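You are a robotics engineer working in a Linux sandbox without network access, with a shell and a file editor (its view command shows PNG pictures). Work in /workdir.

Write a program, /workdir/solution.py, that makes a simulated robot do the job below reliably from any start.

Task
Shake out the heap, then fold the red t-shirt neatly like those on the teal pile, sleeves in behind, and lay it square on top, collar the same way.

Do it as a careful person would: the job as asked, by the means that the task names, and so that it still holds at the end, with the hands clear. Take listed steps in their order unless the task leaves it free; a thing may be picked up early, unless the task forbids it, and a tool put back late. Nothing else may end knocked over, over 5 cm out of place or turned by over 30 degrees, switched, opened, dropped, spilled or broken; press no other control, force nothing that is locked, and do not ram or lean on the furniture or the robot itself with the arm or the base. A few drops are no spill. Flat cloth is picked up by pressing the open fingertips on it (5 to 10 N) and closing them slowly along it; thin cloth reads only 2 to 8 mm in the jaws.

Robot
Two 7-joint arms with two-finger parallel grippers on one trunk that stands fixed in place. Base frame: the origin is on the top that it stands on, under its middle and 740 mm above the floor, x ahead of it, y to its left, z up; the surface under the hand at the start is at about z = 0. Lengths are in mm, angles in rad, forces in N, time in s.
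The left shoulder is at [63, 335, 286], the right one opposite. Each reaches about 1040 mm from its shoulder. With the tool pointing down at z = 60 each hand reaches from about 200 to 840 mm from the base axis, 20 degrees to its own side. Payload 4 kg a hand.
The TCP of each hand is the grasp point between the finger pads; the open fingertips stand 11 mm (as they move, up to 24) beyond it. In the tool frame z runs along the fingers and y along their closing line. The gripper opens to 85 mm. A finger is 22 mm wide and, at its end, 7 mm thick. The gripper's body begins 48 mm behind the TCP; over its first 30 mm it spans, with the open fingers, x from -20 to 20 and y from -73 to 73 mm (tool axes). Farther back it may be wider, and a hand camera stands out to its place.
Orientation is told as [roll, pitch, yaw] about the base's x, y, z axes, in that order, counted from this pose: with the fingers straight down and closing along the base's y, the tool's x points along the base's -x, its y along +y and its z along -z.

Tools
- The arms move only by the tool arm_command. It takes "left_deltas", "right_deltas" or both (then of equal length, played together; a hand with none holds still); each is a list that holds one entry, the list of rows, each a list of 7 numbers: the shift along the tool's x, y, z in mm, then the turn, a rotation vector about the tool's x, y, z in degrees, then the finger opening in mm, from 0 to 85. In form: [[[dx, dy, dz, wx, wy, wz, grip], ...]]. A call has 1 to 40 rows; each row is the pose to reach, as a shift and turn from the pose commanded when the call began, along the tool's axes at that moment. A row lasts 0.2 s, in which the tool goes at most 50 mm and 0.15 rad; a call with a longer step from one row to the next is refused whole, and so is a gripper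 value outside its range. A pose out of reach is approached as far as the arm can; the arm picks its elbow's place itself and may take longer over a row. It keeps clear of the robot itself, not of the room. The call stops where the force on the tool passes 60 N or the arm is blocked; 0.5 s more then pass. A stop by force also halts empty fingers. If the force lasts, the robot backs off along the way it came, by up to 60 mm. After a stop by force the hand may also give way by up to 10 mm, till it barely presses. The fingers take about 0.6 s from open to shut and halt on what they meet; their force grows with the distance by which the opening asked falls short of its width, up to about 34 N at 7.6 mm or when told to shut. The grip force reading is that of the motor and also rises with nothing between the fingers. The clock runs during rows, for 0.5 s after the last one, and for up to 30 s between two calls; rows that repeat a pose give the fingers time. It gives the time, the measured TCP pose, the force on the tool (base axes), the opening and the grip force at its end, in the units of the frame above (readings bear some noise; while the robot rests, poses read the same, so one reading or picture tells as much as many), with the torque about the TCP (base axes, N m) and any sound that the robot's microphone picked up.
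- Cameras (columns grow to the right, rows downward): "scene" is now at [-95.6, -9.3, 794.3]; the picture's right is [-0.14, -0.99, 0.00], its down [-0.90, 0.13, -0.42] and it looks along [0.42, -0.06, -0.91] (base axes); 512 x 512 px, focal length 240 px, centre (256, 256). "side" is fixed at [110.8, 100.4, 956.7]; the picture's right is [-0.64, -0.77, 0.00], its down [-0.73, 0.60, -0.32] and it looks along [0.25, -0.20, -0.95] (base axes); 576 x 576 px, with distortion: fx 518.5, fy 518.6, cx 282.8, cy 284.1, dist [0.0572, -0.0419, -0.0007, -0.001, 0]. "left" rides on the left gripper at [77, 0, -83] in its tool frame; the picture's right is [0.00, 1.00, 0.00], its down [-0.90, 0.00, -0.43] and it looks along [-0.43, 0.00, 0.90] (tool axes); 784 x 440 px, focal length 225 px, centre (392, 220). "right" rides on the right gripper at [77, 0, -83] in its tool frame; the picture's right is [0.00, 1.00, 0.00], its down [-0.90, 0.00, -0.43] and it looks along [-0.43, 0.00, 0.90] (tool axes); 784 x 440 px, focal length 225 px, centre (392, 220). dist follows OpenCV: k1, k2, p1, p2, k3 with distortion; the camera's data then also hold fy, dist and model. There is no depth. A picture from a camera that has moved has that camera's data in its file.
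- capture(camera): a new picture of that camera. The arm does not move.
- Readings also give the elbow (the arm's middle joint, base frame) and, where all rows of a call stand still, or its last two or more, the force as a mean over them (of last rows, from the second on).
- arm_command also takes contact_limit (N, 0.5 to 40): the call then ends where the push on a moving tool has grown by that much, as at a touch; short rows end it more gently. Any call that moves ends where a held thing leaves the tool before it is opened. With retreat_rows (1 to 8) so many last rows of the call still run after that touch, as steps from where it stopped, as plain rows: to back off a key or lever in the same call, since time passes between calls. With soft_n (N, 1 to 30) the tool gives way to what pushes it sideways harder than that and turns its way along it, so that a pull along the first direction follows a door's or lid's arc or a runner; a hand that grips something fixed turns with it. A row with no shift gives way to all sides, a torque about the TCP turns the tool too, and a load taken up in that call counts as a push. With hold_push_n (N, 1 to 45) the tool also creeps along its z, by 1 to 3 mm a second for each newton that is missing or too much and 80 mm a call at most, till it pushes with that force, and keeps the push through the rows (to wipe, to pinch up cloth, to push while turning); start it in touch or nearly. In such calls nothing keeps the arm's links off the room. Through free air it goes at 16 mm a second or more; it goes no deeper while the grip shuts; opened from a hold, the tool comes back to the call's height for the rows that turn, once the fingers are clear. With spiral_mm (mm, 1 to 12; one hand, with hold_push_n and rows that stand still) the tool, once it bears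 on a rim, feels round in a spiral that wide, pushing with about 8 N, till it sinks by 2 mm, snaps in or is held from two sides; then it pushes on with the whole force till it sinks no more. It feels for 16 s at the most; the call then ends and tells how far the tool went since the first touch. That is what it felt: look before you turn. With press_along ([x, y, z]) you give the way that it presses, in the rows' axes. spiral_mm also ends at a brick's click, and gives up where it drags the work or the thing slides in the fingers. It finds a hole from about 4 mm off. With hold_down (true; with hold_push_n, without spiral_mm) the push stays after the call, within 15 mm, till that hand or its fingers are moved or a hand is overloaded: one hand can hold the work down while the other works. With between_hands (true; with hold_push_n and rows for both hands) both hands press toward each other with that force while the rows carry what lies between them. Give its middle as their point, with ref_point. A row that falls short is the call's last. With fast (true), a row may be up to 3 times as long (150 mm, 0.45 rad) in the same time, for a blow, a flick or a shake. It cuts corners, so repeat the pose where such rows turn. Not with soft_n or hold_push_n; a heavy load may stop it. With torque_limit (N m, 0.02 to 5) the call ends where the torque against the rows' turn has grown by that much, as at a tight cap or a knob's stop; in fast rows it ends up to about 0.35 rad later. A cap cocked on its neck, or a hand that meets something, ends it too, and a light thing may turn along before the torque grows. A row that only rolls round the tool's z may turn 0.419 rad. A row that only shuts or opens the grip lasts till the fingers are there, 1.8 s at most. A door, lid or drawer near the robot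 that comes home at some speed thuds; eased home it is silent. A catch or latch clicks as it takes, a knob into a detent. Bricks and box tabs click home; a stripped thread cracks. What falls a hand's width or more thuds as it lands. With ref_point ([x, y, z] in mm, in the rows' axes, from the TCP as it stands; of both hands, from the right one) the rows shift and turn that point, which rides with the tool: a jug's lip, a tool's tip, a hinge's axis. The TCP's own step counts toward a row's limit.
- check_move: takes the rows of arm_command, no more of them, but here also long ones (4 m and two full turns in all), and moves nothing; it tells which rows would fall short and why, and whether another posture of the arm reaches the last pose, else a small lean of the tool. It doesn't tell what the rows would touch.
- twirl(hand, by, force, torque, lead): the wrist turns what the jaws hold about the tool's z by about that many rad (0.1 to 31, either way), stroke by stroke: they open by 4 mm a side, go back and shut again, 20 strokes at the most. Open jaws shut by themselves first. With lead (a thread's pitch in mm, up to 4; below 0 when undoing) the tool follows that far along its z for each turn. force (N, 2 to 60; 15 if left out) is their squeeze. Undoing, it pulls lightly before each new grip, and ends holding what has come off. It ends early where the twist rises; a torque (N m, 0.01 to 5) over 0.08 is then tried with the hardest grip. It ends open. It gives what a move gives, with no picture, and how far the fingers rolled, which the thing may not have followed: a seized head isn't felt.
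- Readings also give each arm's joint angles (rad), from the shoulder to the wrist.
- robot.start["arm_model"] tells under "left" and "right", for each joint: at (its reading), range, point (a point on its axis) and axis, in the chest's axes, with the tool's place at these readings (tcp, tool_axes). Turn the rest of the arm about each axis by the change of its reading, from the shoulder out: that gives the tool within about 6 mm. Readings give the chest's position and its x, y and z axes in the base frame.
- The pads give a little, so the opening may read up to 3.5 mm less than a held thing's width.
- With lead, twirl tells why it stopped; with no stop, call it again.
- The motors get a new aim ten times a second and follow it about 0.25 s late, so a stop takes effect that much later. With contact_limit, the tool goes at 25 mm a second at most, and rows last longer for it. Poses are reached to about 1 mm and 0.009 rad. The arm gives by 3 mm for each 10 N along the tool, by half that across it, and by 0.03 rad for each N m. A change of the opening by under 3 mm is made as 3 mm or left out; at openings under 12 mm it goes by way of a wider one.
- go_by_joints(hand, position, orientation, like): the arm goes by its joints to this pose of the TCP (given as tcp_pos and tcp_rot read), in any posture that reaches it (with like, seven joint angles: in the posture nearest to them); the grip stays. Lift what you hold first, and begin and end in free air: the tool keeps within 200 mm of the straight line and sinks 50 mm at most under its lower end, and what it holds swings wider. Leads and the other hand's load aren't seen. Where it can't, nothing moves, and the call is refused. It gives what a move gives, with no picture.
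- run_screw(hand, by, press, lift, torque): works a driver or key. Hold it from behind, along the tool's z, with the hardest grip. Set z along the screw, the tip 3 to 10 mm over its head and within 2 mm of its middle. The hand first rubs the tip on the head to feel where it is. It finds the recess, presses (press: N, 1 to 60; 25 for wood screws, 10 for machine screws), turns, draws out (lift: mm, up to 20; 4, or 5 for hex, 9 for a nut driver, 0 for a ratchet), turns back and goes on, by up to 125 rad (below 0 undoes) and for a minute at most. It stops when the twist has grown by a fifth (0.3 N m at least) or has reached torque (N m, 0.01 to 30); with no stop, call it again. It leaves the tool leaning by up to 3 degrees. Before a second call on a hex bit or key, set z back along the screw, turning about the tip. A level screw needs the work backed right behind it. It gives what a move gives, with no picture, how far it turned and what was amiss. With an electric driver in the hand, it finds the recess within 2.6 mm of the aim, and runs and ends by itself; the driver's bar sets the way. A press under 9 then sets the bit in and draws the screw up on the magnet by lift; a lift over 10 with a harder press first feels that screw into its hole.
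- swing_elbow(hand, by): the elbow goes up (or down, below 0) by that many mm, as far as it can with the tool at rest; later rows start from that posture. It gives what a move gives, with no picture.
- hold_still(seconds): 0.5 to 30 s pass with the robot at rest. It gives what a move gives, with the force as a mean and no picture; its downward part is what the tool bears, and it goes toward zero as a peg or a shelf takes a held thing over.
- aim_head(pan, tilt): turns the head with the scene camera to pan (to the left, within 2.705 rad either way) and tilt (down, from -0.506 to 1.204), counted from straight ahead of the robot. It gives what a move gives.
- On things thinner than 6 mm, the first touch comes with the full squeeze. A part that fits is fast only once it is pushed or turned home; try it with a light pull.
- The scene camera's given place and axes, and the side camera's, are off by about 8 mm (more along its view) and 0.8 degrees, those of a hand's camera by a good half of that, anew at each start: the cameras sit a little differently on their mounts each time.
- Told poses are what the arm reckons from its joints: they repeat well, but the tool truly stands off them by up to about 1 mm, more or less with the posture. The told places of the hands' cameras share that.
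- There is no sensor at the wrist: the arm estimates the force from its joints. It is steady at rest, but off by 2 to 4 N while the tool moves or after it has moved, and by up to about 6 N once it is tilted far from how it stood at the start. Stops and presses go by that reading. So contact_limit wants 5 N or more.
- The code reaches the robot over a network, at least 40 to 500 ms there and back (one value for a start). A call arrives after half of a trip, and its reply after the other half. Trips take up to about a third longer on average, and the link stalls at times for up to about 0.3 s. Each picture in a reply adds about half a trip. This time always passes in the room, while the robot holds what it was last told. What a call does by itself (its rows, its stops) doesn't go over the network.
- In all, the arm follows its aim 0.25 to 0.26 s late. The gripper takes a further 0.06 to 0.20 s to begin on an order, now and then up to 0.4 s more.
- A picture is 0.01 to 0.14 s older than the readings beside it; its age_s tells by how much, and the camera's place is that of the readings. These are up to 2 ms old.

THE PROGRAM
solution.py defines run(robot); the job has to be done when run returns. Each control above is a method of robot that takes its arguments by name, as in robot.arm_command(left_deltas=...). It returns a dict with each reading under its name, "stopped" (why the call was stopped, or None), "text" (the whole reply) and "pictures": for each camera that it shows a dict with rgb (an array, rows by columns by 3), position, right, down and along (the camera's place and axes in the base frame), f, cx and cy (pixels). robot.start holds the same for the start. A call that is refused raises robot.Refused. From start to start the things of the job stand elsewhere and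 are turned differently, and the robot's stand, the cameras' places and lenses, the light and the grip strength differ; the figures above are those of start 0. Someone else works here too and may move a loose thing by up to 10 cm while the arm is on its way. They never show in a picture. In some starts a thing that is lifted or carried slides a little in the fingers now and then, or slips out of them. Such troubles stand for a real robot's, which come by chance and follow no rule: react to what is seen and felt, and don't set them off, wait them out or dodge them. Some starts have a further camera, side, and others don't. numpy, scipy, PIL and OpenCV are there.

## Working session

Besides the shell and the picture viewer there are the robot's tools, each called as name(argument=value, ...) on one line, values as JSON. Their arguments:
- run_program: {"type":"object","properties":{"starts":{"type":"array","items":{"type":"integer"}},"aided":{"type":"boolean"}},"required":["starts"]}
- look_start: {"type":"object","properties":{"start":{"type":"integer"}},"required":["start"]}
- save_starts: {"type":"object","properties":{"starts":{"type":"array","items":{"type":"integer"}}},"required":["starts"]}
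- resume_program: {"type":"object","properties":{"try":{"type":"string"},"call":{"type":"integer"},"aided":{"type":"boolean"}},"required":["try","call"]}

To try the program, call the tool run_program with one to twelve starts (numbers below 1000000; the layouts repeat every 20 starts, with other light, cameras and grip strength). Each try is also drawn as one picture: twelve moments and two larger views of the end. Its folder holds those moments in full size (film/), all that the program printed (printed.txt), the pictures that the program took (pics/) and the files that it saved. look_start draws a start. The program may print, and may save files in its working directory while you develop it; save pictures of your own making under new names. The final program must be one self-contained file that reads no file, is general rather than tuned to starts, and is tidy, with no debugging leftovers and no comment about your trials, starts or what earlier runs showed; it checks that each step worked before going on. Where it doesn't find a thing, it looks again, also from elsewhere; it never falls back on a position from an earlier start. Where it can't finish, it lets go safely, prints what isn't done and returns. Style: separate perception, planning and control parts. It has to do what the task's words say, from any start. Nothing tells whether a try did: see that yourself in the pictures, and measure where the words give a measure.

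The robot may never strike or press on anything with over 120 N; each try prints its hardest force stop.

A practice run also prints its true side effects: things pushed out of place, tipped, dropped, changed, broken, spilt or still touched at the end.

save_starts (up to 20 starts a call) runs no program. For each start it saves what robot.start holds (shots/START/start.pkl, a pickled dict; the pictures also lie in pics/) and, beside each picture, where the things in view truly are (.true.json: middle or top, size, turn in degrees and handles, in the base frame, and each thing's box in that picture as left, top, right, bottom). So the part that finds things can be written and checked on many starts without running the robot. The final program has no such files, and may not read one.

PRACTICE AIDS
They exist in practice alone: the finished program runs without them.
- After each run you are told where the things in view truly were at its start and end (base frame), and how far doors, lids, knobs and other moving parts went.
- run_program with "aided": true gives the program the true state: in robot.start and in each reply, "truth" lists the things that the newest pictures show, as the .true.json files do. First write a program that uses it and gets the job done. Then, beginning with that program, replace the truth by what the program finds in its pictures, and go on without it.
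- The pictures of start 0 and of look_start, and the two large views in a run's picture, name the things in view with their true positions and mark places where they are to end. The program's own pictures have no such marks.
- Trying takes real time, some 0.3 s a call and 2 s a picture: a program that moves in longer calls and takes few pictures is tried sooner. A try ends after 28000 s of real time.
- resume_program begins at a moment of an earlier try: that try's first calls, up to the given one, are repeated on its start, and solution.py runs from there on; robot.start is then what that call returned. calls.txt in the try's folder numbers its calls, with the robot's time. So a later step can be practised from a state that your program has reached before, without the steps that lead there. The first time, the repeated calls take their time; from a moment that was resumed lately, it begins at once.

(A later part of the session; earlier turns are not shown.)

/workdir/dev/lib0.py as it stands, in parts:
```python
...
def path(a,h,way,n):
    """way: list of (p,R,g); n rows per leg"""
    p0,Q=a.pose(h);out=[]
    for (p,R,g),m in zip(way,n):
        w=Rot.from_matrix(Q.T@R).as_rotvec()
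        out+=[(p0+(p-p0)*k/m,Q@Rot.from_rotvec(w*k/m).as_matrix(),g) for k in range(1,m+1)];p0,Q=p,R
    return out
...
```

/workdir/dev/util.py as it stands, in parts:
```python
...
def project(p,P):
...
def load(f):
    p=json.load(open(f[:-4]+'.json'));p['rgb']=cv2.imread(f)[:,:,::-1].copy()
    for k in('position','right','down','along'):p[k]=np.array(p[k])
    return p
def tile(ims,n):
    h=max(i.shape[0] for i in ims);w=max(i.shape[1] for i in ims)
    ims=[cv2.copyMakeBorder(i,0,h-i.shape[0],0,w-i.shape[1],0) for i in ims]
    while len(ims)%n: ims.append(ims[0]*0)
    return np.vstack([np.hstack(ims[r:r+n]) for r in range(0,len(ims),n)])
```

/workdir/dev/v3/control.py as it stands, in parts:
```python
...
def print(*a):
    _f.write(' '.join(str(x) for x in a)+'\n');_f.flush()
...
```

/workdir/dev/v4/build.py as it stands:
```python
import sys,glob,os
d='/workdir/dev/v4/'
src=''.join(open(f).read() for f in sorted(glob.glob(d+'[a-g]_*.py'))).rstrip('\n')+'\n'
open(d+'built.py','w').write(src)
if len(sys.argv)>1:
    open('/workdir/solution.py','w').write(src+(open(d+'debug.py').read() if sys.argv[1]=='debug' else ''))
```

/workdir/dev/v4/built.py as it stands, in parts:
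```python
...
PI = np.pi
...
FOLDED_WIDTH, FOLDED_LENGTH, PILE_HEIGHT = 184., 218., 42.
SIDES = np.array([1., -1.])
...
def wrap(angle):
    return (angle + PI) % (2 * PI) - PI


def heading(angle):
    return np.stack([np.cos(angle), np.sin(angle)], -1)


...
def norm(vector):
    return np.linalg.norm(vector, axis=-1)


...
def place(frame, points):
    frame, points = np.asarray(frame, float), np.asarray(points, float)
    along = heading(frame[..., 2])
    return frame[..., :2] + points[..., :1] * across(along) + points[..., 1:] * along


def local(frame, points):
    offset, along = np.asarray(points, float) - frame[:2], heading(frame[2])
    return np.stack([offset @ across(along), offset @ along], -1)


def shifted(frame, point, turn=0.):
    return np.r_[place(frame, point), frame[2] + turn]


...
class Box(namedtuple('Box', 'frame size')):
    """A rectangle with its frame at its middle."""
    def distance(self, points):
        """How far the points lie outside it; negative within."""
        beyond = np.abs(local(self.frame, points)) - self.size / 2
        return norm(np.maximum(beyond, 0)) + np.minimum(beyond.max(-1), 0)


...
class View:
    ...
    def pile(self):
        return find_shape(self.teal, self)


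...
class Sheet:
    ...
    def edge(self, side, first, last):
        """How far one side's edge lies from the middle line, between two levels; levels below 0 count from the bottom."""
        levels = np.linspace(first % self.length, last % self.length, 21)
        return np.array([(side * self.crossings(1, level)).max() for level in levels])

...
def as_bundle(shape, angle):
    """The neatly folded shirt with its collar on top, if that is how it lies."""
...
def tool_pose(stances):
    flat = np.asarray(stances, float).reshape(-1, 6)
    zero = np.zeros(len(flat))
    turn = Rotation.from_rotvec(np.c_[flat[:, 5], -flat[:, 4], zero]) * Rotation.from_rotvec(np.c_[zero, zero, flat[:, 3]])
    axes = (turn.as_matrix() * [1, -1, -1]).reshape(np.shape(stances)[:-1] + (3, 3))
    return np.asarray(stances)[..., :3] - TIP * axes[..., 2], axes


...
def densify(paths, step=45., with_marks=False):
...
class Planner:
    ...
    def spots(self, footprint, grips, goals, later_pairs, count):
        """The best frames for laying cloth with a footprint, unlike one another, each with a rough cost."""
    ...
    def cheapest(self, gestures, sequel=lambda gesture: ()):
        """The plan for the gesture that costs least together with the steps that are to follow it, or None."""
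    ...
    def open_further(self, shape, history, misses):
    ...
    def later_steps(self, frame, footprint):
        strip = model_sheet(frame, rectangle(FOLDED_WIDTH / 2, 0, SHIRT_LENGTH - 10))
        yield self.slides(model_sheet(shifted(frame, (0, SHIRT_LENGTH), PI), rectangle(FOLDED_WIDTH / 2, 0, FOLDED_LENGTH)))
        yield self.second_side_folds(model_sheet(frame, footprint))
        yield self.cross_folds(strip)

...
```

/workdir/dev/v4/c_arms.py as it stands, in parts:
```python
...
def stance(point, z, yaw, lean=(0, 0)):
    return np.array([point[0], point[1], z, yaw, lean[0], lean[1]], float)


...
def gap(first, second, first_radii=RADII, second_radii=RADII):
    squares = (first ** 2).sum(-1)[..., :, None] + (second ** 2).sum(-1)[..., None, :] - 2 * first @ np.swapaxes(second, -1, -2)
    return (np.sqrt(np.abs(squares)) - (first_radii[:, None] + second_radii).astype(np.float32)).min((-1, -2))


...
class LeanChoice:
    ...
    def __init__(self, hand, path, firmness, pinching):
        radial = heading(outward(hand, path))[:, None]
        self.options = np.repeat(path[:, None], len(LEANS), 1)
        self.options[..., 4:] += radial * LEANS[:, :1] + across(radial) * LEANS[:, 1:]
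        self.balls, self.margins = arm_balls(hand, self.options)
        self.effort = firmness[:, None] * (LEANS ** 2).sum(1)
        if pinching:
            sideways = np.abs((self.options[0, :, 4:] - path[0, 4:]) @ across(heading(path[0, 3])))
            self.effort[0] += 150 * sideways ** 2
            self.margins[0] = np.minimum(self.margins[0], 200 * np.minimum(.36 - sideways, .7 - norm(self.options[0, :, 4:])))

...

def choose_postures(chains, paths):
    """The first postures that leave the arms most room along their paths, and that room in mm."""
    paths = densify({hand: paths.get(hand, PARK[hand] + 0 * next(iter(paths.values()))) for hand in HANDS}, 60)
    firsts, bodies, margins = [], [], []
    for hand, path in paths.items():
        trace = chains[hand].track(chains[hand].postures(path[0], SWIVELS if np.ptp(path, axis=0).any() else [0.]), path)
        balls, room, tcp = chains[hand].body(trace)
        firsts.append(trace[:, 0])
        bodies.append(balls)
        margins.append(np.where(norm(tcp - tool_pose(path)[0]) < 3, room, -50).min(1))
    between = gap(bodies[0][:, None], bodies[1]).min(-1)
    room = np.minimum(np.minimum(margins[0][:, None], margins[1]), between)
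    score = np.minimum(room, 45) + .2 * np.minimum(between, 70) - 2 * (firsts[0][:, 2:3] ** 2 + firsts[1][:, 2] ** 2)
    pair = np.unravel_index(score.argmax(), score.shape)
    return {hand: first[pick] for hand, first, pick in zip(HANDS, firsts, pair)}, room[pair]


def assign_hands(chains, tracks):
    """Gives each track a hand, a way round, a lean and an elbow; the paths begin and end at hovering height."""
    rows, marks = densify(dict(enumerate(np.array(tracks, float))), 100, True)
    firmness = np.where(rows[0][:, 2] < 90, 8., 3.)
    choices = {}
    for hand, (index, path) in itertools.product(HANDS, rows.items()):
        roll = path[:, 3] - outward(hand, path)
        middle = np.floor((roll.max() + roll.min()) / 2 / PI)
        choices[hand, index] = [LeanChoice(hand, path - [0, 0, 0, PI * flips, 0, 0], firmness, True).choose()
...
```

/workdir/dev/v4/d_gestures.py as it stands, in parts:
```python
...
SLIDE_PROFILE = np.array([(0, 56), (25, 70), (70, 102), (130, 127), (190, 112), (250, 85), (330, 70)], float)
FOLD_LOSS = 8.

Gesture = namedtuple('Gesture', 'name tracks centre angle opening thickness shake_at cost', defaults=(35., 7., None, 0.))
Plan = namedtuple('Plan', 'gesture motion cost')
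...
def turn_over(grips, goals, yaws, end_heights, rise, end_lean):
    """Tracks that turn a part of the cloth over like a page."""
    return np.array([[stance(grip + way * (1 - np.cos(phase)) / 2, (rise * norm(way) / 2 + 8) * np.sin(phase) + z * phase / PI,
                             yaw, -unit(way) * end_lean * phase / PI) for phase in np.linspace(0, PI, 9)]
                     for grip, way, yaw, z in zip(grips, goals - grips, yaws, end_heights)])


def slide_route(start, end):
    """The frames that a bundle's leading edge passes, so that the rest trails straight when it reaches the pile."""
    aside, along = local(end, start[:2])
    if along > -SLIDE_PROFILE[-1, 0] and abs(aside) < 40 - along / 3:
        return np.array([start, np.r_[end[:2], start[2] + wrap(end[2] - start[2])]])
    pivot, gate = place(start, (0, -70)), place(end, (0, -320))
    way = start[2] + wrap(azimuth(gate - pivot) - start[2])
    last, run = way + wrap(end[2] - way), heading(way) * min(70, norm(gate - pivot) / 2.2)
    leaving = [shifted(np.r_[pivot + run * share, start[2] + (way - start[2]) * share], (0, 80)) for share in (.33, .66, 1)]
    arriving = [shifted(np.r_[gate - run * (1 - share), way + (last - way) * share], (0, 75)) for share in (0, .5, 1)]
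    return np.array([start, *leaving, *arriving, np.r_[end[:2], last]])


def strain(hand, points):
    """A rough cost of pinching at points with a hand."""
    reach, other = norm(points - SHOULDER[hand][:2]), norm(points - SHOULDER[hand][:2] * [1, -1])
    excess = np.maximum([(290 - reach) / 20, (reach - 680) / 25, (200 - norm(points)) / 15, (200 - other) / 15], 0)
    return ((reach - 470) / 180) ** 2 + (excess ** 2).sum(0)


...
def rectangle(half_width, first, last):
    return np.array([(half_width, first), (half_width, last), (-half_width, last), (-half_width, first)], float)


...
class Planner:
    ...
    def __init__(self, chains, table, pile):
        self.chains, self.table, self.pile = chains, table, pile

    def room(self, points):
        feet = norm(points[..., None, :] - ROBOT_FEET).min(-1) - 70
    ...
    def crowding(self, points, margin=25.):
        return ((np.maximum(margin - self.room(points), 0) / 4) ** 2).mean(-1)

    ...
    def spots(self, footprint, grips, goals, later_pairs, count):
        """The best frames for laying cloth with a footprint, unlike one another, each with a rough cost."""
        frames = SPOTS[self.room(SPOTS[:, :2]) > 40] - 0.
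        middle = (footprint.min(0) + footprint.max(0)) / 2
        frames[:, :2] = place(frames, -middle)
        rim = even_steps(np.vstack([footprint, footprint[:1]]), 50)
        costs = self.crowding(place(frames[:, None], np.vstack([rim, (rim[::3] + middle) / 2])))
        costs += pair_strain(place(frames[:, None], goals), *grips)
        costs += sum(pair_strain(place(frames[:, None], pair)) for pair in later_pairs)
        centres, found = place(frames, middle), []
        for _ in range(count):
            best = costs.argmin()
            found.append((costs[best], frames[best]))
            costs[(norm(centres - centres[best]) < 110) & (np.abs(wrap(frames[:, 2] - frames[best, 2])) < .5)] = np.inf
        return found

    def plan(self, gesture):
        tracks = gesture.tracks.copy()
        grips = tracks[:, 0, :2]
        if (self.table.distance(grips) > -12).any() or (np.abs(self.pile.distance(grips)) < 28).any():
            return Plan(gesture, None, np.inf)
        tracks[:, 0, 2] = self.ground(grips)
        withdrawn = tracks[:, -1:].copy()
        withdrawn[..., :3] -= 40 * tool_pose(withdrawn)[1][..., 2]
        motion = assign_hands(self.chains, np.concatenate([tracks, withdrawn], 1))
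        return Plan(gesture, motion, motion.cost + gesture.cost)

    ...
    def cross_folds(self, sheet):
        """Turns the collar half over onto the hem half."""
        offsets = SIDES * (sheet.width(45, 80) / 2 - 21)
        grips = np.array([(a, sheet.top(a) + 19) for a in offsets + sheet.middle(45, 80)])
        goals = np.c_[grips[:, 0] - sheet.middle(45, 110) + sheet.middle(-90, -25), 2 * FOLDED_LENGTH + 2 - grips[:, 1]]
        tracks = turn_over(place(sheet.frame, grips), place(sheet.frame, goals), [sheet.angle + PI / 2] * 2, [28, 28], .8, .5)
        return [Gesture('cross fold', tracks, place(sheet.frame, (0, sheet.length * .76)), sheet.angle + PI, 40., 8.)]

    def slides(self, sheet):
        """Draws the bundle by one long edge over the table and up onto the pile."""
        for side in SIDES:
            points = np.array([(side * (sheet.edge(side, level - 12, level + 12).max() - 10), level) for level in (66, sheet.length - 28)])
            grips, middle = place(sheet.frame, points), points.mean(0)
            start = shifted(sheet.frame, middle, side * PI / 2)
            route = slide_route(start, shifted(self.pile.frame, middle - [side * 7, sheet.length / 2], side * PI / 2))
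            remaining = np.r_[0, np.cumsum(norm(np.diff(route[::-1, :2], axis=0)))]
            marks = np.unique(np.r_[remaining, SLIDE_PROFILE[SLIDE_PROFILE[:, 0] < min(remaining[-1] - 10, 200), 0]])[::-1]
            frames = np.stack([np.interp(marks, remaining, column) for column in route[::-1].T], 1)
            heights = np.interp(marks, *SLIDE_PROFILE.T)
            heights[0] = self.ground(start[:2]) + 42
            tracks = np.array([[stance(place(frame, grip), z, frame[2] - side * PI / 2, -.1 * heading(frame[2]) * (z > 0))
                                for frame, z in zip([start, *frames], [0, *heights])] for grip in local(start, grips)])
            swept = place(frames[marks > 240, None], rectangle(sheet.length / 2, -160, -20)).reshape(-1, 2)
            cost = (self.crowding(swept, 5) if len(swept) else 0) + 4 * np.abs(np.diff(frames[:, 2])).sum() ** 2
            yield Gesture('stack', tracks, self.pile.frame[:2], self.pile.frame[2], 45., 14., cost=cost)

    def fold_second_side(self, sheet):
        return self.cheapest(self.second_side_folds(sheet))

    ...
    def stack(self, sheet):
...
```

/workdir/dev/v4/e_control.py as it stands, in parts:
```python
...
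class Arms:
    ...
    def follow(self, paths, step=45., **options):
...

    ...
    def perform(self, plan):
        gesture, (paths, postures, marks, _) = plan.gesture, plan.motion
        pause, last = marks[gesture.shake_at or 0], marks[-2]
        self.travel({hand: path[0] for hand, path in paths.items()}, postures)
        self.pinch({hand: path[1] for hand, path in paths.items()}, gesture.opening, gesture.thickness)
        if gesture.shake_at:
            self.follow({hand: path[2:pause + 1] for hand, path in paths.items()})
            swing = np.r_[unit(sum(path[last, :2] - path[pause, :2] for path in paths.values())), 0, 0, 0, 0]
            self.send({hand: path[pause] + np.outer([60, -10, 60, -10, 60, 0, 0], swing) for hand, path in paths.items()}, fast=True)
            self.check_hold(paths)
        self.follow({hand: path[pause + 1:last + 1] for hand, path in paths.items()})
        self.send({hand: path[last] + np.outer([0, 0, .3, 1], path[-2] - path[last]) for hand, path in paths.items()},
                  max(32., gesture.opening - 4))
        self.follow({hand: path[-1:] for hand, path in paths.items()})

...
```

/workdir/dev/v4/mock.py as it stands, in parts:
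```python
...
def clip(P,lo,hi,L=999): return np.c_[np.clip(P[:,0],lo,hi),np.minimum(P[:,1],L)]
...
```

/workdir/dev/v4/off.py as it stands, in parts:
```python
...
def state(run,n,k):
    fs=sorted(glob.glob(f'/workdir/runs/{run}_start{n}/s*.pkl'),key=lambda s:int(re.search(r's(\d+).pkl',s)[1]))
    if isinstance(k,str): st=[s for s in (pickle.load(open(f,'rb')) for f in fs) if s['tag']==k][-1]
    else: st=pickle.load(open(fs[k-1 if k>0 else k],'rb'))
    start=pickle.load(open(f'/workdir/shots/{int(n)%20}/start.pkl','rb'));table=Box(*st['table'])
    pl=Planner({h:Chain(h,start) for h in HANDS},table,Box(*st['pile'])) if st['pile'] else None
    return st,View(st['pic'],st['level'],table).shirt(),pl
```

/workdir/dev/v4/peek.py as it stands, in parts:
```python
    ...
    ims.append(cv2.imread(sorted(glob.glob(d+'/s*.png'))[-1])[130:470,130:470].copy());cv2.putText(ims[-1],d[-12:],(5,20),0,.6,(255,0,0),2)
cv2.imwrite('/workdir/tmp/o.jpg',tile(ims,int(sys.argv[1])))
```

```bash
cd /workdir/dev/v4; cp -r ../v4 ../v4_run023; python3 - <<'E'
import re
s=open('d_gestures.py').read()
a=s.index('def slide_route');b=s.index('def strain')
s=s[:a]+'''def slide_route(start, end, run_up):
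    """The frames that a bundle's leading edge passes as it swings into line with the pile and runs up to it, and a
    cost for the ways in which that strains the bundle."""
    first, gate = shifted(start, (0, -TRAIL)), shifted(end, (0, -TRAIL - run_up), start[2] + wrap(end[2] - start[2]) - end[2])
    tails = np.linspace(first, gate, 5)
    aside, ahead = np.array([local((here + there) / 2, there[:2]) * 2 for here, there in zip(tails, tails[1:])]).T
    cost = (np.abs(aside).sum() / 60) ** 2 + (np.maximum(-ahead, 0).sum() / 12) ** 2 + 4 * (gate[2] - first[2]) ** 2
    straight = [shifted(gate, (0, run_up - rest)) for rest in SLIDE_PROFILE[::-1, 0] if rest < run_up]
    return np.array([shifted(tail, (0, TRAIL)) for tail in (*tails, *straight)]), cost


'''+s[b:]
a=s.index('    def slides');b=s.index('    def fold_second_side')
s=s[:a]+'''    def slides(self, sheet):
        """Draws the bundle by one long edge over the table and up onto the pile. The pinch near the collar lies far
        enough down to take the hem underneath with it."""
        levels = np.clip(2 * sheet.length - 370, 64, 92), sheet.length - 28
        for side, run_up in itertools.product(SIDES, (190, 260, 330)):
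            points = np.array([(side * (sheet.edge(side, level - 12, level + 12).max() - 19), level) for level in levels])
            middle = points.mean(0)
            start = shifted(sheet.frame, middle, side * PI / 2)
            frames, cost = slide_route(start, shifted(self.pile.frame, middle - [side * 11, sheet.length / 2], side * PI / 2), run_up)
            remaining = np.r_[0, np.cumsum(norm(np.diff(frames[::-1, :2], axis=0)))][::-1]
            heights = np.r_[0, 42, np.interp(remaining[1:], *SLIDE_PROFILE.T)]
            tracks = np.array([[stance(place(frame, grip), z, frame[2] - side * PI / 2, heading(frame[2]) * (-.1 if z > 50 else -.22))
                                for frame, z in zip([start, *frames], heights)]
                               for grip in local(start, place(sheet.frame, points))])
            cost += self.crowding(place(frames[1:5, None], rectangle(sheet.length / 2, -150, -20)).reshape(-1, 2), 5)
            yield Gesture('stack', tracks, self.pile.frame[:2], self.pile.frame[2], 56., 16., step=20., cost=cost)

'''+s[b:]
s=s.replace("FOLD_LOSS = 8.","FOLD_LOSS, TRAIL = 8., 105.")
s=s.replace("opening thickness shake_at cost', defaults=(35., 7., None, 0.))","opening thickness shake_at step cost', defaults=(35., 7., None, 45., 0.))")
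s=s.replace(" > 40] - 0."," > 40]")
s=s.replace("""2 * FOLDED_LENGTH + 2 - grips[:, 1]]
        tracks = turn_over(place(sheet.frame, grips), place(sheet.frame, goals), [sheet.angle + PI / 2] * 2, [28, 28], .8, .5)
        return [Gesture('cross fold', tracks, place(sheet.frame, (0, sheet.length * .76)), sheet.angle + PI, 40., 8.)]""",
"""2 * FOLDED_LENGTH - 12 - grips[:, 1]]
        tracks = turn_over(place(sheet.frame, grips), place(sheet.frame, goals), [sheet.angle + PI / 2] * 2, [28, 28], .8, .5)
        tracks[:, 0, 4:] = .1 * heading(sheet.angle)
        return [Gesture('cross fold', tracks, place(sheet.frame, (0, sheet.length * .76)), sheet.angle + PI, 40., 8., step=32.)]""")
open('d_gestures.py','w').write(s)
s=open('c_arms.py').read()
s=s.replace("150 * sideways ** 2","400 * sideways ** 2")
s=s.replace("""    between = gap(bodies[0][:, None], bodies[1]).min(-1)
""","""    between = gap(bodies[0][:, None], bodies[1])
    between = np.minimum(between.min(-1), between[..., 0] - approach_room)
""")
s=s.replace("def choose_postures(chains, paths):","def choose_postures(chains, paths, approach_room):")
s=s.replace("def assign_hands(chains, tracks):","def assign_hands(chains, tracks, approach_room):").replace("choose_postures(chains, paths)\n","choose_postures(chains, paths, approach_room)\n")
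open('c_arms.py','w').write(s)
s=open('d_gestures.py').read()
s=s.replace("np.concatenate([tracks, withdrawn], 1))","np.concatenate([tracks, withdrawn], 1), self.approach_room)")
s=s.replace("""        self.chains, self.table, self.pile = chains, table, pile
""","""        self.chains, self.table, self.pile = chains, table, pile
        self.approach_room = 20.
""")
open('d_gestures.py','w').write(s)
s=open('e_control.py').read()
s=s.replace("self.follow({hand: path[pause + 1:last + 1] for hand, path in paths.items()})","self.follow({hand: path[pause + 1:last + 1] for hand, path in paths.items()}, gesture.step)")
open('e_control.py','w').write(s)
E
python3 build.py
cat > t_slide.py <<'E'
from off import *
for n in (0,1,2,3,4,7,8,10,11,13,17):
    st,shape,pl=state('023',n,'cross fold')
    b=as_bundle(shape,st['angle']);t=time.process_time();p=pl.stack(b)
    print(n,'cpu %.1f'%(time.process_time()-t),[round(g.cost) for g in pl.slides(b)],p and (round(p.cost),round(p.motion.cost),list(p.motion.paths)))
E
python3 t_slide.py
```

```text
0 cpu 0.2 [4, 4, 4, 3370, 4139, 5047] (18, 14, ['right', 'left'])
1 cpu 0.4 [6, 5, 3, 2684, 3289, 3987] (42, 38, ['right', 'left'])
2 cpu 0.1 [31, 46, 77, 1186, 1534, 1974] (48, 17, ['right', 'left'])
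3 cpu 0.2 [7, 8, 9, 3254, 3979, 4822] (17, 10, ['right', 'left'])
4 cpu 0.2 [0, 0, 1, 2118, 2708, 3435] (15, 15, ['right', 'left'])
7 cpu 0.2 [6, 7, 10, 1842, 2353, 2940] (12, 6, ['right', 'left'])
8 cpu 0.1 [44, 62, 91, 1270, 1618, 2070] (62, 18, ['right', 'left'])
10 cpu 0.2 [3, 2, 29, 1363, 1789, 2282] (18, 16, ['right', 'left'])
11 cpu 0.3 [31, 42, 69, 1308, 1687, 2168] (47, 17, ['right', 'left'])
13 cpu 0.4 [10, 9, 7, 3197, 3875, 4638] (27, 19, ['right', 'left'])
17 cpu 0.3 [8, 9, 11, 2061, 2586, 3213] (24, 16, ['right', 'left'])
```

```bash
cd /workdir/dev/v4; cat > t_brute.py <<'E'
from off import *
n=int(sys.argv[1]);st,shape,pl=state('023',n,'cross fold')
print(pl.pile,pl.table)
half,length=92,430;R=[]
for side in SIDES:
    footprint = np.array([(-half, 0), (-half, length), (158, length), (158, 195), (205, 190), (240, 110), (140, 35)]) * [side, 1]
    later = np.array([[(225, 125), (143, length - 20)], [(70, 35), (-70, 35)], [(70, length - 25), (-70, length - 25)]]) * [side, 1]
    goals=np.array([(-side*100,45),(-side*100,410)])
    for cost,frame in pl.spots(footprint,(),goals,later,22):
        if cost>120: continue
        cs=[]
        for o in pl.later_steps(frame,footprint):
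            o=list(o);p=pl.cheapest(o);cs.append((round(p.gesture.cost),round(p.motion.cost)) if p else (500,0))
        R.append((round(cost+np.sum(cs)),side,round(cost),frame[:2].round(),round(np.degrees(frame[2])),cs))
for r in sorted(R,key=lambda r:r[0])[:14]: print(r)
E
python3 t_brute.py 8 & python3 t_brute.py 11 > ../../tmp/b.txt; wait; cat ../../tmp/b.txt
```

```text
Box(frame=array([ 456.07, -311.98,   -2.01]), size=array([175.86, 216.42])) Box(frame=array([ 266.06, -127.28,    0.79]), size=array([1176.,  828.]))
(71, np.float64(1.0), 4, array([ 260., -184.]), 45, [(39, 9), (0, 0), (0, 19)])
(71, np.float64(1.0), 4, array([217.,  83.]), 330, [(36, 16), (0, 0), (0, 15)])
(73, np.float64(-1.0), 8, array([ 248., -169.]), 60, [(37, 7), (0, 1), (0, 20)])
(79, np.float64(-1.0), 5, array([165.,  14.]), 0, [(36, 17), (0, 1), (0, 20)])
(89, np.float64(1.0), 6, array([145., -14.]), 0, [(31, 17), (0, 1), (0, 34)])
(108, np.float64(1.0), 9, array([245., -94.]), 0, [(64, 20), (0, 3), (0, 12)])
(108, np.float64(1.0), 13, array([200., -84.]), 45, [(46, 16), (0, 6), (0, 27)])
(155, np.float64(1.0), 10, array([248., 189.]), 300, [(40, 86), (0, 0), (0, 19)])
(157, np.float64(-1.0), 3, array([ 589., -107.]), 165, [(87, 33), (0, 1), (0, 33)])
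(162, np.float64(-1.0), 24, array([240., 344.]), 315, [(34, 34), (0, 2), (0, 68)])
(173, np.float64(-1.0), 26, array([137.,  17.]), 30, [(48, 29), (0, 2), (0, 68)])
(179, np.float64(1.0), 24, array([157., 183.]), 330, [(28, 26), (0, 0), (0, 101)])
(188, np.float64(-1.0), 6, array([356., 247.]), 285, [(48, 114), (0, 0), (0, 20)])
(204, np.float64(-1.0), 24, array([171., 187.]), 345, [(41, 16), (0, 2), (0, 121)])
Box(frame=array([ 442.84, -303.66,   -2.15]), size=array([169.47, 208.98])) Box(frame=array([ 280.91, -120.92,    0.79]), size=array([1212.,  822.]))
(64, np.float64(-1.0), 6, array([ 248., -149.]), 60, [(34, 7), (0, 1), (0, 16)])
(66, np.float64(1.0), 4, array([217.,  83.]), 330, [(32, 15), (0, 0), (0, 15)])
(67, np.float64(1.0), 4, array([ 260., -164.]), 45, [(34, 9), (0, 0), (0, 20)])
(69, np.float64(1.0), 5, array([165., -14.]), 0, [(29, 14), (0, 1), (0, 20)])
(72, np.float64(-1.0), 5, array([165.,  14.]), 0, [(31, 15), (0, 1), (0, 20)])
(96, np.float64(1.0), 9, array([245., -94.]), 0, [(57, 15), (0, 3), (0, 12)])
(99, np.float64(-1.0), 4, array([300., 224.]), 315, [(36, 35), (0, 1), (0, 23)])
(104, np.float64(1.0), 16, array([180., -84.]), 45, [(35, 15), (0, 11), (0, 27)])
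(108, np.float64(-1.0), 15, array([311.,  92.]), 330, [(53, 18), (0, 2), (0, 20)])
(118, np.float64(-1.0), 14, array([240., 324.]), 315, [(29, 37), (0, 1), (0, 37)])
(143, np.float64(-1.0), 3, array([ 609., -107.]), 165, [(79, 37), (0, 1), (0, 23)])
(148, np.float64(1.0), 10, array([248., 189.]), 300, [(35, 84), (0, 0), (0, 19)])
(155, np.float64(-1.0), 5, array([376., 247.]), 285, [(40, 90), (0, 0), (0, 20)])
(159, np.float64(-1.0), 22, array([137.,  37.]), 30, [(43, 22), (0, 3), (0, 69)])
```

```bash
cd /workdir/runs; for d in 023_*; do echo $d; grep -h '^PILE' $d/log.txt | cut -c1-230; done; ls 023_start2; cat 023_start2/*.txt | grep -iE 'moved|someone|side effect' | head
```

```text
023_start0
PILE Box(frame=array([341.7, 458. ,   0.2]), size=array([180.2, 221.3])) {'name': 'folded teal t-shirt', 'centre': [342.0, 458.0, 31.0], 'size': [189.0, 229.0, 21.0], 'yaw': 103.0, 'tilt': 0, 'foot_top_z': [21.0, 42.0]}
PILE Box(frame=array([342.1, 457.5,   0.2]), size=array([179.7, 221.3])) {'name': 'folded teal t-shirt', 'centre': [342.0, 458.0, 31.0], 'size': [189.0, 229.0, 21.0], 'yaw': 103.0, 'tilt': 0, 'foot_top_z': [21.0, 42.0]}
023_start1
PILE Box(frame=array([ 297.3, -348.9,    2.8]), size=array([174.5, 214.6])) {'name': 'folded teal t-shirt', 'centre': [298.0, -350.0, 31.0], 'size': [189.0, 229.0, 21.0], 'yaw': -110.0, 'tilt': 0, 'foot_top_z': [21.0, 42.0]}
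PILE Box(frame=array([ 297.6, -348.9,    2.8]), size=array([174.7, 214.4])) {'name': 'folded teal t-shirt', 'centre': [298.0, -350.0, 31.0], 'size': [189.0, 229.0, 21.0], 'yaw': -110.0, 'tilt': 0, 'foot_top_z': [21.0, 42.0]}
023_start10
PILE Box(frame=array([350.4, 335.1,  -0.4]), size=array([173.8, 214.9])) {'name': 'folded teal t-shirt', 'centre': [356.0, 338.0, 31.0], 'size': [189.0, 229.0, 21.0], 'yaw': 70.0, 'tilt': 0, 'foot_top_z': [21.0, 42.0]}
PILE Box(frame=array([350.3, 335.5,  -0.4]), size=array([174.4, 214.6])) {'name': 'folded teal t-shirt', 'centre': [356.0, 338.0, 31.0], 'size': [189.0, 229.0, 21.0], 'yaw': 70.0, 'tilt': 0, 'foot_top_z': [21.0, 42.0]}
023_start11
PILE Box(frame=array([ 442.8, -303.7,   -2.1]), size=array([169.5, 209. ])) {'name': 'folded teal t-shirt', 'centre': [440.0, -305.0, 31.0], 'size': [189.0, 229.0, 21.0], 'yaw': -33.0, 'tilt': 0, 'foot_top_z': [21.0, 42.0]}
PILE Box(frame=array([ 442.6, -303. ,   -2.1]), size=array([170.2, 208.1])) {'name': 'folded teal t-shirt', 'centre': [440.0, -305.0, 31.0], 'size': [189.0, 229.0, 21.0], 'yaw': -33.0, 'tilt': 0, 'foot_top_z': [21.0, 42.0]}
023_start13
PILE Box(frame=array([ 290.6, -423.3,    3. ]), size=array([169.4, 207.6])) {'name': 'folded teal t-shirt', 'centre': [296.0, -418.0, 31.0], 'size': [189.0, 229.0, 21.0], 'yaw': -99.0, 'tilt': 0, 'foot_top_z': [21.0, 42.0]}
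PILE Box(frame=array([ 290. , -423.3,    3. ]), size=array([169.2, 207.7])) {'name': 'folded teal t-shirt', 'centre': [296.0, -418.0, 31.0], 'size': [189.0, 229.0, 21.0], 'yaw': -99.0, 'tilt': 0, 'foot_top_z': [21.0, 42.0]}
023_start17
PILE Box(frame=array([354.6, 419.8,  -0.5]), size=array([180.7, 223.3])) {'name': 'folded teal t-shirt', 'centre': [351.0, 417.0, 31.0], 'size': [189.0, 229.0, 21.0], 'yaw': 64.0, 'tilt': 0, 'foot_top_z': [21.0, 42.0]}
PILE Box(frame=array([355. , 418.6,  -0.5]), size=array([180.7, 222.9])) {'name': 'folded teal t-shirt', 'centre': [351.0, 417.0, 31.0], 'size': [189.0, 229.0, 21.0], 'yaw': 64.0, 'tilt': 0, 'foot_top_z': [21.0, 42.0]}
023_start2
PILE Box(frame=array([ 449. , -288. ,   -2.1]), size=array([173.7, 214.5])) {'name': 'folded teal t-shirt', 'centre': [449.0, -285.0, 31.0], 'size': [189.0, 229.0, 21.0], 'yaw': -29.0, 'tilt': 0, 'foot_top_z': [21.0, 42.0]}
PILE Box(frame=array([ 466.9, -314.2,   -2. ]), size=array([193.6, 215.8])) {'name': 'folded teal t-shirt', 'centre': [475.0, -317.0, 31.0], 'size': [189.0, 229.0, 21.0], 'yaw': -24.0, 'tilt': 0, 'foot_top_z': [21.0, 42.0]}
023_start3
PILE Box(frame=array([334.2, 429.3,   0.4]), size=array([170.1, 210.9])) {'name': 'folded teal t-shirt', 'centre': [334.0, 429.0, 31.0], 'size': [189.0, 229.0, 21.0], 'yaw': 110.0, 'tilt': 0, 'foot_top_z': [21.0, 42.0]}
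PILE Box(frame=array([333.7, 429.5,   0.4]), size=array([170.1, 210.3])) {'name': 'folded teal t-shirt', 'centre': [334.0, 429.0, 31.0], 'size': [189.0, 229.0, 21.0], 'yaw': 110.0, 'tilt': 0, 'foot_top_z': [21.0, 42.0]}
023_start4
PILE Box(frame=array([343.2, 446.1,   0.1]), size=array([177.4, 217.9])) {'name': 'folded teal t-shirt', 'centre': [335.0, 443.0, 31.0], 'size': [189.0, 229.0, 21.0], 'yaw': 99.0, 'tilt': 0, 'foot_top_z': [21.0, 42.0]}
PILE Box(frame=array([343.2, 446.2,   0.1]), size=array([177.3, 218. ])) {'name': 'folded teal t-shirt', 'centre': [335.0, 443.0, 31.0], 'size': [189.0, 229.0, 21.0], 'yaw': 99.0, 'tilt': 0, 'foot_top_z': [21.0, 42.0]}
023_start7
PILE Box(frame=array([345.4, 373.9,   0.5]), size=array([176. , 217.4])) {'name': 'folded teal t-shirt', 'centre': [344.0, 374.0, 31.0], 'size': [189.0, 229.0, 21.0], 'yaw': 118.0, 'tilt': 0, 'foot_top_z': [21.0, 42.0]}
PILE Box(frame=array([345.1, 374.1,   0.5]), size=array([176.1, 217.7])) {'name': 'folded teal t-shirt', 'centre': [344.0, 374.0, 31.0], 'size': [189.0, 229.0, 21.0], 'yaw': 118.0, 'tilt': 0, 'foot_top_z': [21.0, 42.0]}
023_start8
PILE Box(frame=array([ 456.1, -312. ,   -2. ]), size=array([175.9, 216.4])) {'name': 'folded teal t-shirt', 'centre': [459.0, -317.0, 31.0], 'size': [189.0, 229.0, 21.0], 'yaw': -26.0, 'tilt': 0, 'foot_top_z': [21.0, 42.0]}
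PILE Box(frame=array([ 456.1, -312. ,   -2. ]), size=array([175.4, 216.5])) {'name': 'folded teal t-shirt', 'centre': [459.0, -317.0, 31.0], 'size': [189.0, 229.0, 21.0], 'yaw': -26.0, 'tilt': 0, 'foot_top_z': [21.0, 42.0]}
PILE Box(frame=array([ 456. , -311.9,   -2. ]), size=array([175.6, 216.5])) {'name': 'folded teal t-shirt', 'centre': [459.0, -317.0, 31.0], 'size': [189.0, 229.0, 21.0], 'yaw': -26.0, 'tilt': 0, 'foot_top_z': [21.0, 42.0]}
PILE Box(frame=array([ 456.2, -312. ,   -2. ]), size=array([175.5, 216.6])) {'name': 'folded teal t-shirt', 'centre': [459.0, -317.0, 31.0], 'size': [189.0, 229.0, 21.0], 'yaw': -26.0, 'tilt': 0, 'foot_top_z': [21.0, 42.0]}
023_start9
PILE Box(frame=array([ 491.2, -407.4,   -2.2]), size=array([179.3, 220. ])) {'name': 'folded teal t-shirt', 'centre': [488.0, -411.0, 31.0], 'size': [189.0, 229.0, 21.0], 'yaw': -35.0, 'tilt': 0, 'foot_top_z': [21.0, 42.0]}
calls.txt
film
film.png
log.txt
pics
printed.txt
s1.pkl
s1.png
s10.pkl
s10.png
s11.pkl
s11.png
s12.pkl
s12.png
s2.pkl
s2.png
s3.pkl
s3.png
s4.pkl
s4.png
s5.pkl
s5.png
s6.pkl
s6.png
s7.pkl
s7.png
s8.pkl
s8.png
s9.pkl
s9.png
solution.py
```

```bash
cd /workdir/dev/v4; cat > t_pile.py <<'E'
from off import *
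from util import tile
run,n=sys.argv[1:3];ims=[]
fs=sorted(glob.glob(f'/workdir/runs/{run}_start{n}/s*.pkl'),key=lambda s:int(re.search(r's(\d+).pkl',s)[1]))
P=[pickle.load(open(f,'rb')) for f in fs];pile=Box(*[p['pile'] for p in P if p['pile']][0])
for k,st in enumerate(P):
    I,J=np.meshgrid(np.arange(200,-200,-1.),np.arange(200,-200,-1.),indexing='ij');G=pile.frame[:2]+np.dstack([I,J])
    im=cv2.remap(st['pic']['rgb'],(project(st['pic'],np.dstack([G,np.full(I.shape,35.)]))-.5).astype(np.float32),None,cv2.INTER_CUBIC)[:,:,::-1].copy()
    C=place(pile.frame,rectangle(pile.size[0]/2,-pile.size[1]/2,pile.size[1]/2))-pile.frame[:2]
    cv2.polylines(im,[np.round(200-C[:,::-1]).astype(np.int32)],True,(255,255,0),1)
    cv2.putText(im,'%d %s'%(k+1,st['tag']),(5,24),0,.9,(255,0,0),2);ims.append(cv2.resize(im,None,fx=.7,fy=.7))
cv2.imwrite('/workdir/tmp/o.jpg',tile(ims,6))
E
rm -f ../../tmp/o.jpg; python3 t_pile.py 023 2
```

```text
(no output)
```

View /workdir/tmp/o.jpg

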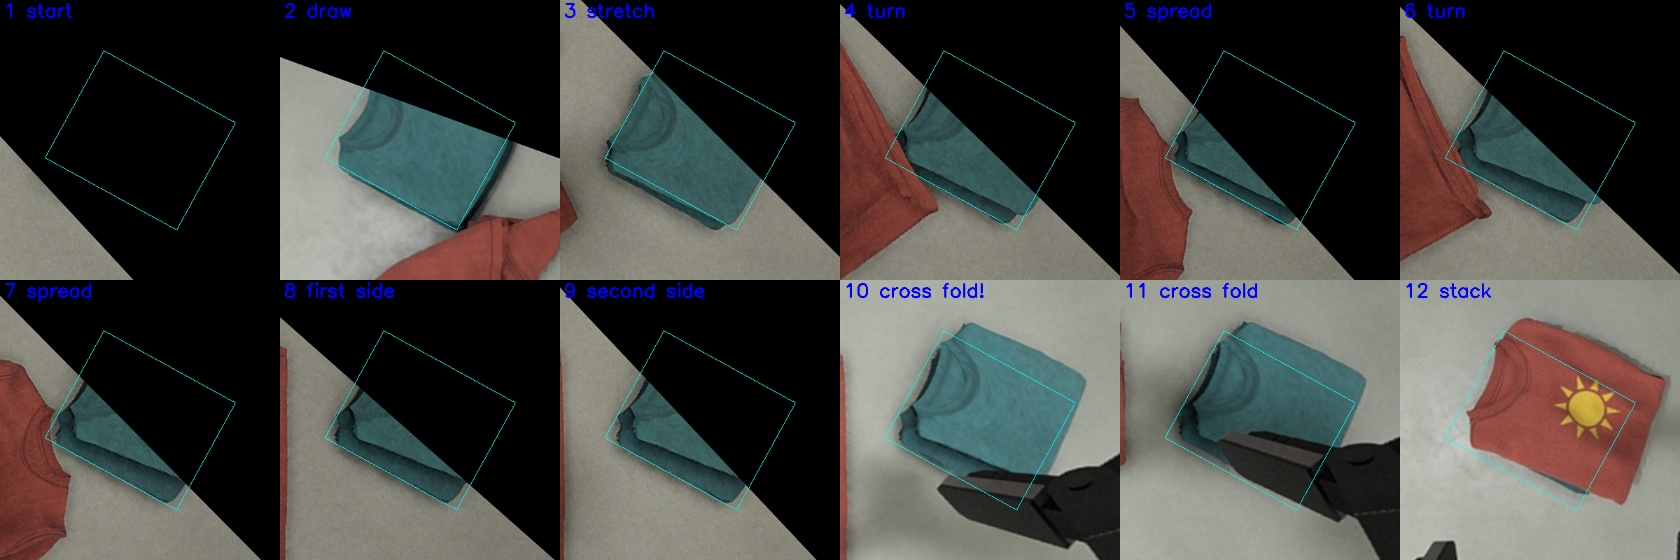

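```bash
cd /workdir/runs/023_start2; grep -A14 -E 'GESTURE (stretch|turn #37)' log.txt | cut -c1-170; python3 - <<'E'
from PIL import Image
import glob
print(sorted(glob.glob('film/*')))
E
```

```text
GESTURE stretch #22 lr cost 7 motion 3 grips [[172.0, -165.0], [339.0, -496.0]] to [387.  12.] -150
  #23 go_/go_by_joints cpu 2.2 real 11 clk 82.2  l [175, -169, 143] F[1, 2, 2] w85.3 r [210, -386, 414] F[-1, 0, 0] w85.3
  #24 go_/go_by_joints cpu 0.0 real 6 clk 86.3  l [175, -169, 144] F[2, 2, 2] w85.3 r [339, -496, 143] F[-2, 1, 1] w85.3
  #25 arm/pinch cpu 0.0 real 10 clk 88.2  l [176, -169, 31] F[1, 0, 5] w35.6 r [339, -496, 31] F[0, 1, 0] w35.6
  #26 arm/pinch cpu 0.0 real 27 clk 89.6  l [176, -170, 31] F[0, 0, 7] w35.6 r [339, -496, 26] F[-1, 1, 1] w35.6
  #27 arm/pinch cpu 0.0 real 174 clk 95.8  l [177, -170, 33] F[2, 2, 7] w8.0 r [339, -496, 26] F[-1, 2, 7] w3.6
  #28 arm/pinch cpu 0.0 real 34 clk 97.5  l [176, -169, 36] F[0, 1, 1] w7.6 r [339, -496, 29] F[-2, -1, 0] w3.6
  #29 arm/perform cpu 0.0 real 87 clk 102.0  l [159, 97, 334] F[1, -1, 1] w4.8 r [346, -227, 333] F[0, 0, 0] w3.6
  #30 arm/perform cpu 0.0 real 72 clk 104.6  l [159, 97, 333] F[1, 2, 1] w4.8 r [346, -227, 333] F[1, 3, 1] w3.6
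  #31 arm/perform cpu 0.0 real 85 clk 108.2  l [430, 253, 36] F[-2, 1, 2] w4.3 r [612, -73, 36] F[0, 0, -1] w3.6
  #32 arm/perform cpu 0.0 real 36 clk 110.6  l [445, 262, 70] F[-2, 2, 0] w32.3 r [626, -65, 73] F[-1, 2, 0] w31.6
  #33 arm/perform cpu 0.0 real 5 clk 112.1  l [445, 262, 141] F[0, 3, 2] w32.3 r [626, -64, 144] F[-1, 2, 1] w31.6
  #34 go_/go_by_joints cpu 0.0 real 6 clk 116.8  l [345, 54, 413] F[0, -1, 0] w32.3 r [626, -65, 143] F[0, 1, 1] w31.6
  #35 go_/go_by_joints cpu 0.0 real 7 clk 122.4  l [345, 53, 413] F[0, -1, -1] w32.3 r [470, -470, 234] F[0, 1, 0] w31.6
  #36 arm/photograph cpu 0.0 real 2 clk 124.3  l [345, 53, 413] F[0, 0, -1] w84.8 r [470, -470, 234] F[0, 2, -1] w31.6
--
GESTURE turn #37 lr cost 33 motion 8 grips [[191.0, 132.0], [333.0, -98.0]] to [372.  33.] 120
  #38 go_/go_by_joints cpu 1.0 real 4 clk 129.3  l [193, 128, 143] F[2, 0, 2] w84.8 r [470, -470, 234] F[0, 1, -1] w31.6
  #39 go_/go_by_joints cpu 0.0 real 5 clk 134.1  l [194, 128, 143] F[2, 0, 2] w84.8 r [332, -97, 144] F[0, 0, 0] w31.6
  #40 arm/pinch cpu 0.0 real 5 clk 135.9  l [194, 128, 30] F[0, -1, 3] w34.9 r [333, -97, 31] F[0, 1, 1] w34.9
  #41 arm/pinch cpu 0.0 real 11 clk 137.3  l [194, 128, 29] F[0, 0, 3] w34.9 r [333, -98, 26] F[0, 1, 1] w34.9
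  #42 arm/pinch cpu 0.0 real 24 clk 139.9  l [193, 128, 27] F[0, 1, 7] w3.2 r [334, -97, 26] F[1, 1, 7] w4.1
  #43 arm/pinch cpu 0.0 real 16 clk 141.5  l [193, 129, 32] F[0, 0, 0] w3.2 r [333, -98, 30] F[0, 1, 0] w4.1
  #44 arm/perform cpu 0.0 real 61 clk 147.0  l [380, 294, 469] F[-1, -1, 1] w3.2 r [144, 155, 468] F[1, 2, 0] w4.1
  #45 arm/perform cpu 0.0 real 30 clk 149.8  l [380, 294, 469] F[-1, 0, 0] w3.2 r [145, 154, 468] F[0, 0, 0] w4.1
  #46 arm/perform cpu 0.0 real 50 clk 154.7  l [595, -86, 38] F[0, 1, -1] w3.2 r [366, -230, 36] F[-2, 2, 3] w4.1
  #47 arm/perform cpu 0.0 real 21 clk 157.6  l [602, -101, 73] F[0, -1, 1] w32.1 r [376, -245, 71] F[1, -2, 0] w32.1
  #48 arm/perform cpu 0.0 real 2 clk 159.8  l [602, -100, 144] F[-1, 0, 2] w32.1 r [376, -247, 141] F[-1, 0, 1] w32.1
  #49 go_/go_by_joints cpu 0.0 real 6 clk 166.6  l [330, 74, 414] F[2, 0, -2] w32.1 r [376, -247, 141] F[-1, 0, 1] w32.1
  #50 go_/go_by_joints cpu 0.0 real 3 clk 170.1  l [330, 74, 414] F[2, 0, -2] w32.1 r [470, -470, 234] F[-2, 1, -1] w32.1
  #51 arm/photograph cpu 0.0 real 2 clk 171.9  l [330, 74, 414] F[2, 0, -2] w85.3 r [470, -470, 234] F[-2, 1, -1] w32.1
['film/00_0s.png', 'film/01_34s.png', 'film/02_63s.png', 'film/03_88s.png', 'film/04_117s.png', 'film/05_150s.png', 'film/06_188s.png', 'film/07_248s.png', 'film/08_313s.png', 'film/09_380s.png', 'film/10_483s.png', 'film/11_596s.png']
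```

```bash
cd /workdir/dev/v4_run023; sed -i 's#/workdir/dev/v4#/workdir/dev/v4_run023#' off.py; cat > t_clear.py <<'E'
from off import *
P=np.array([(x,y,z) for x in(-11,11) for y in(-25,25) for z in(24,)]+[(x,y,z) for x in(-20,20) for y in(-73,73) for z in(-48,)]+[(x,y,0) for x in(-11,11) for y in(-40,40)],float)
n=2;H=[]
for k in range(1,7):
    st,shape,pl=state('023',n,k)
    if pl is None: pl=state('023',n,2)[2]
    p=pl.open_further(shape,H,0);H.append(p.gesture)
    out=[]
    for h,path in densify(p.motion.paths,20).items():
        tcp,axes=tool_pose(path);Q=tcp[:,None]+P@np.swapaxes(axes,1,2)
        c=np.maximum(pl.pile.distance(Q[...,:2]),Q[...,2]-42);out.append((h,c.min().round(),path[c.min(1).argmin()]))
    print(p.gesture.name,out);print('   under',pl.pile.distance(p.gesture.tracks[...,:2]).round(),p.gesture.tracks[0,:,2].round())
E
python3 t_clear.py
```

```text
draw [('right', np.float64(87.0), array([ 231.53, -293.75,  117.5 ,   -0.22,   -0.24,   -0.06]))]
   under [[256. 108. 230. 201.  77. 160. 201.]] [  0. 200. 510. 450. 190.  45.  14.]
stretch [('left', np.float64(146.0), array([ 172.25, -165.24,  120.  ,   -1.04,   -0.14,    0.17])), ('right', np.float64(42.0), array([ 519.05, -127.41,   76.2 ,   -0.92,   -0.3 ,   -0.18]))]
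   under [[215. 215. 216. 285. 364. 353. 352. 377. 399.]
 [128. 128. 127.   8.  32.   8.  26. 109. 153.]] [  0. 116. 261. 310. 310. 238. 121.  31.  14.]
turn [('left', np.float64(71.0), array([603.77, -93.62,  37.4 ,  -2.62,   0.18,   0.09])), ('right', np.float64(-22.0), array([ 360.12, -219.53,   14.  ,    0.52,   -0.25,    0.43]))]
   under [[368. 364. 377. 436. 449. 389. 265. 184. 144.]
 [106.  95. 108. 244. 419. 354. 210.  89.  24.]] [  0. 170. 382. 445. 445. 348. 175.  40.  14.]
spread [('left', np.float64(32.0), array([ 261.15, -188.09,   25.7 ,    1.48,   -0.18,    0.32])), ('right', np.float64(7.0), array([ 510.67, -114.61,   14.  ,    2.18,   -0.04,    0.53]))]
   under [[336. 307. 277. 418. 436. 381. 266. 177. 130.]
 [309. 276. 152. 177. 413. 355. 227. 124.  74.]] [  0. 151. 341. 398. 398. 310. 156.  37.  14.]
turn [('left', np.float64(71.0), array([603.93, -93.53,  37.4 ,   0.52,   0.18,   0.09])), ('right', np.float64(-21.0), array([ 359.96, -219.62,   14.  ,    0.52,   -0.25,    0.43]))]
   under [[389. 352. 272. 360. 449. 389. 265. 184. 144.]
 [416. 382. 302. 359. 419. 354. 210.  90.  24.]] [  0. 170. 382. 445. 445. 348. 175.  40.  14.]
spread [('left', np.float64(17.0), array([ 280.84, -186.87,   14.  ,    1.48,   -0.18,    0.35])), ('right', np.float64(7.0), array([ 531.99, -119.57,   14.  ,    2.18,   -0.04,    0.52]))]
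   under [[368. 338. 308. 430. 429. 372. 250. 158. 109.]
 [334. 300. 168. 193. 418. 359. 231. 131.  80.]] [  0. 155. 350. 409. 409. 319. 160.  37.  14.]
```

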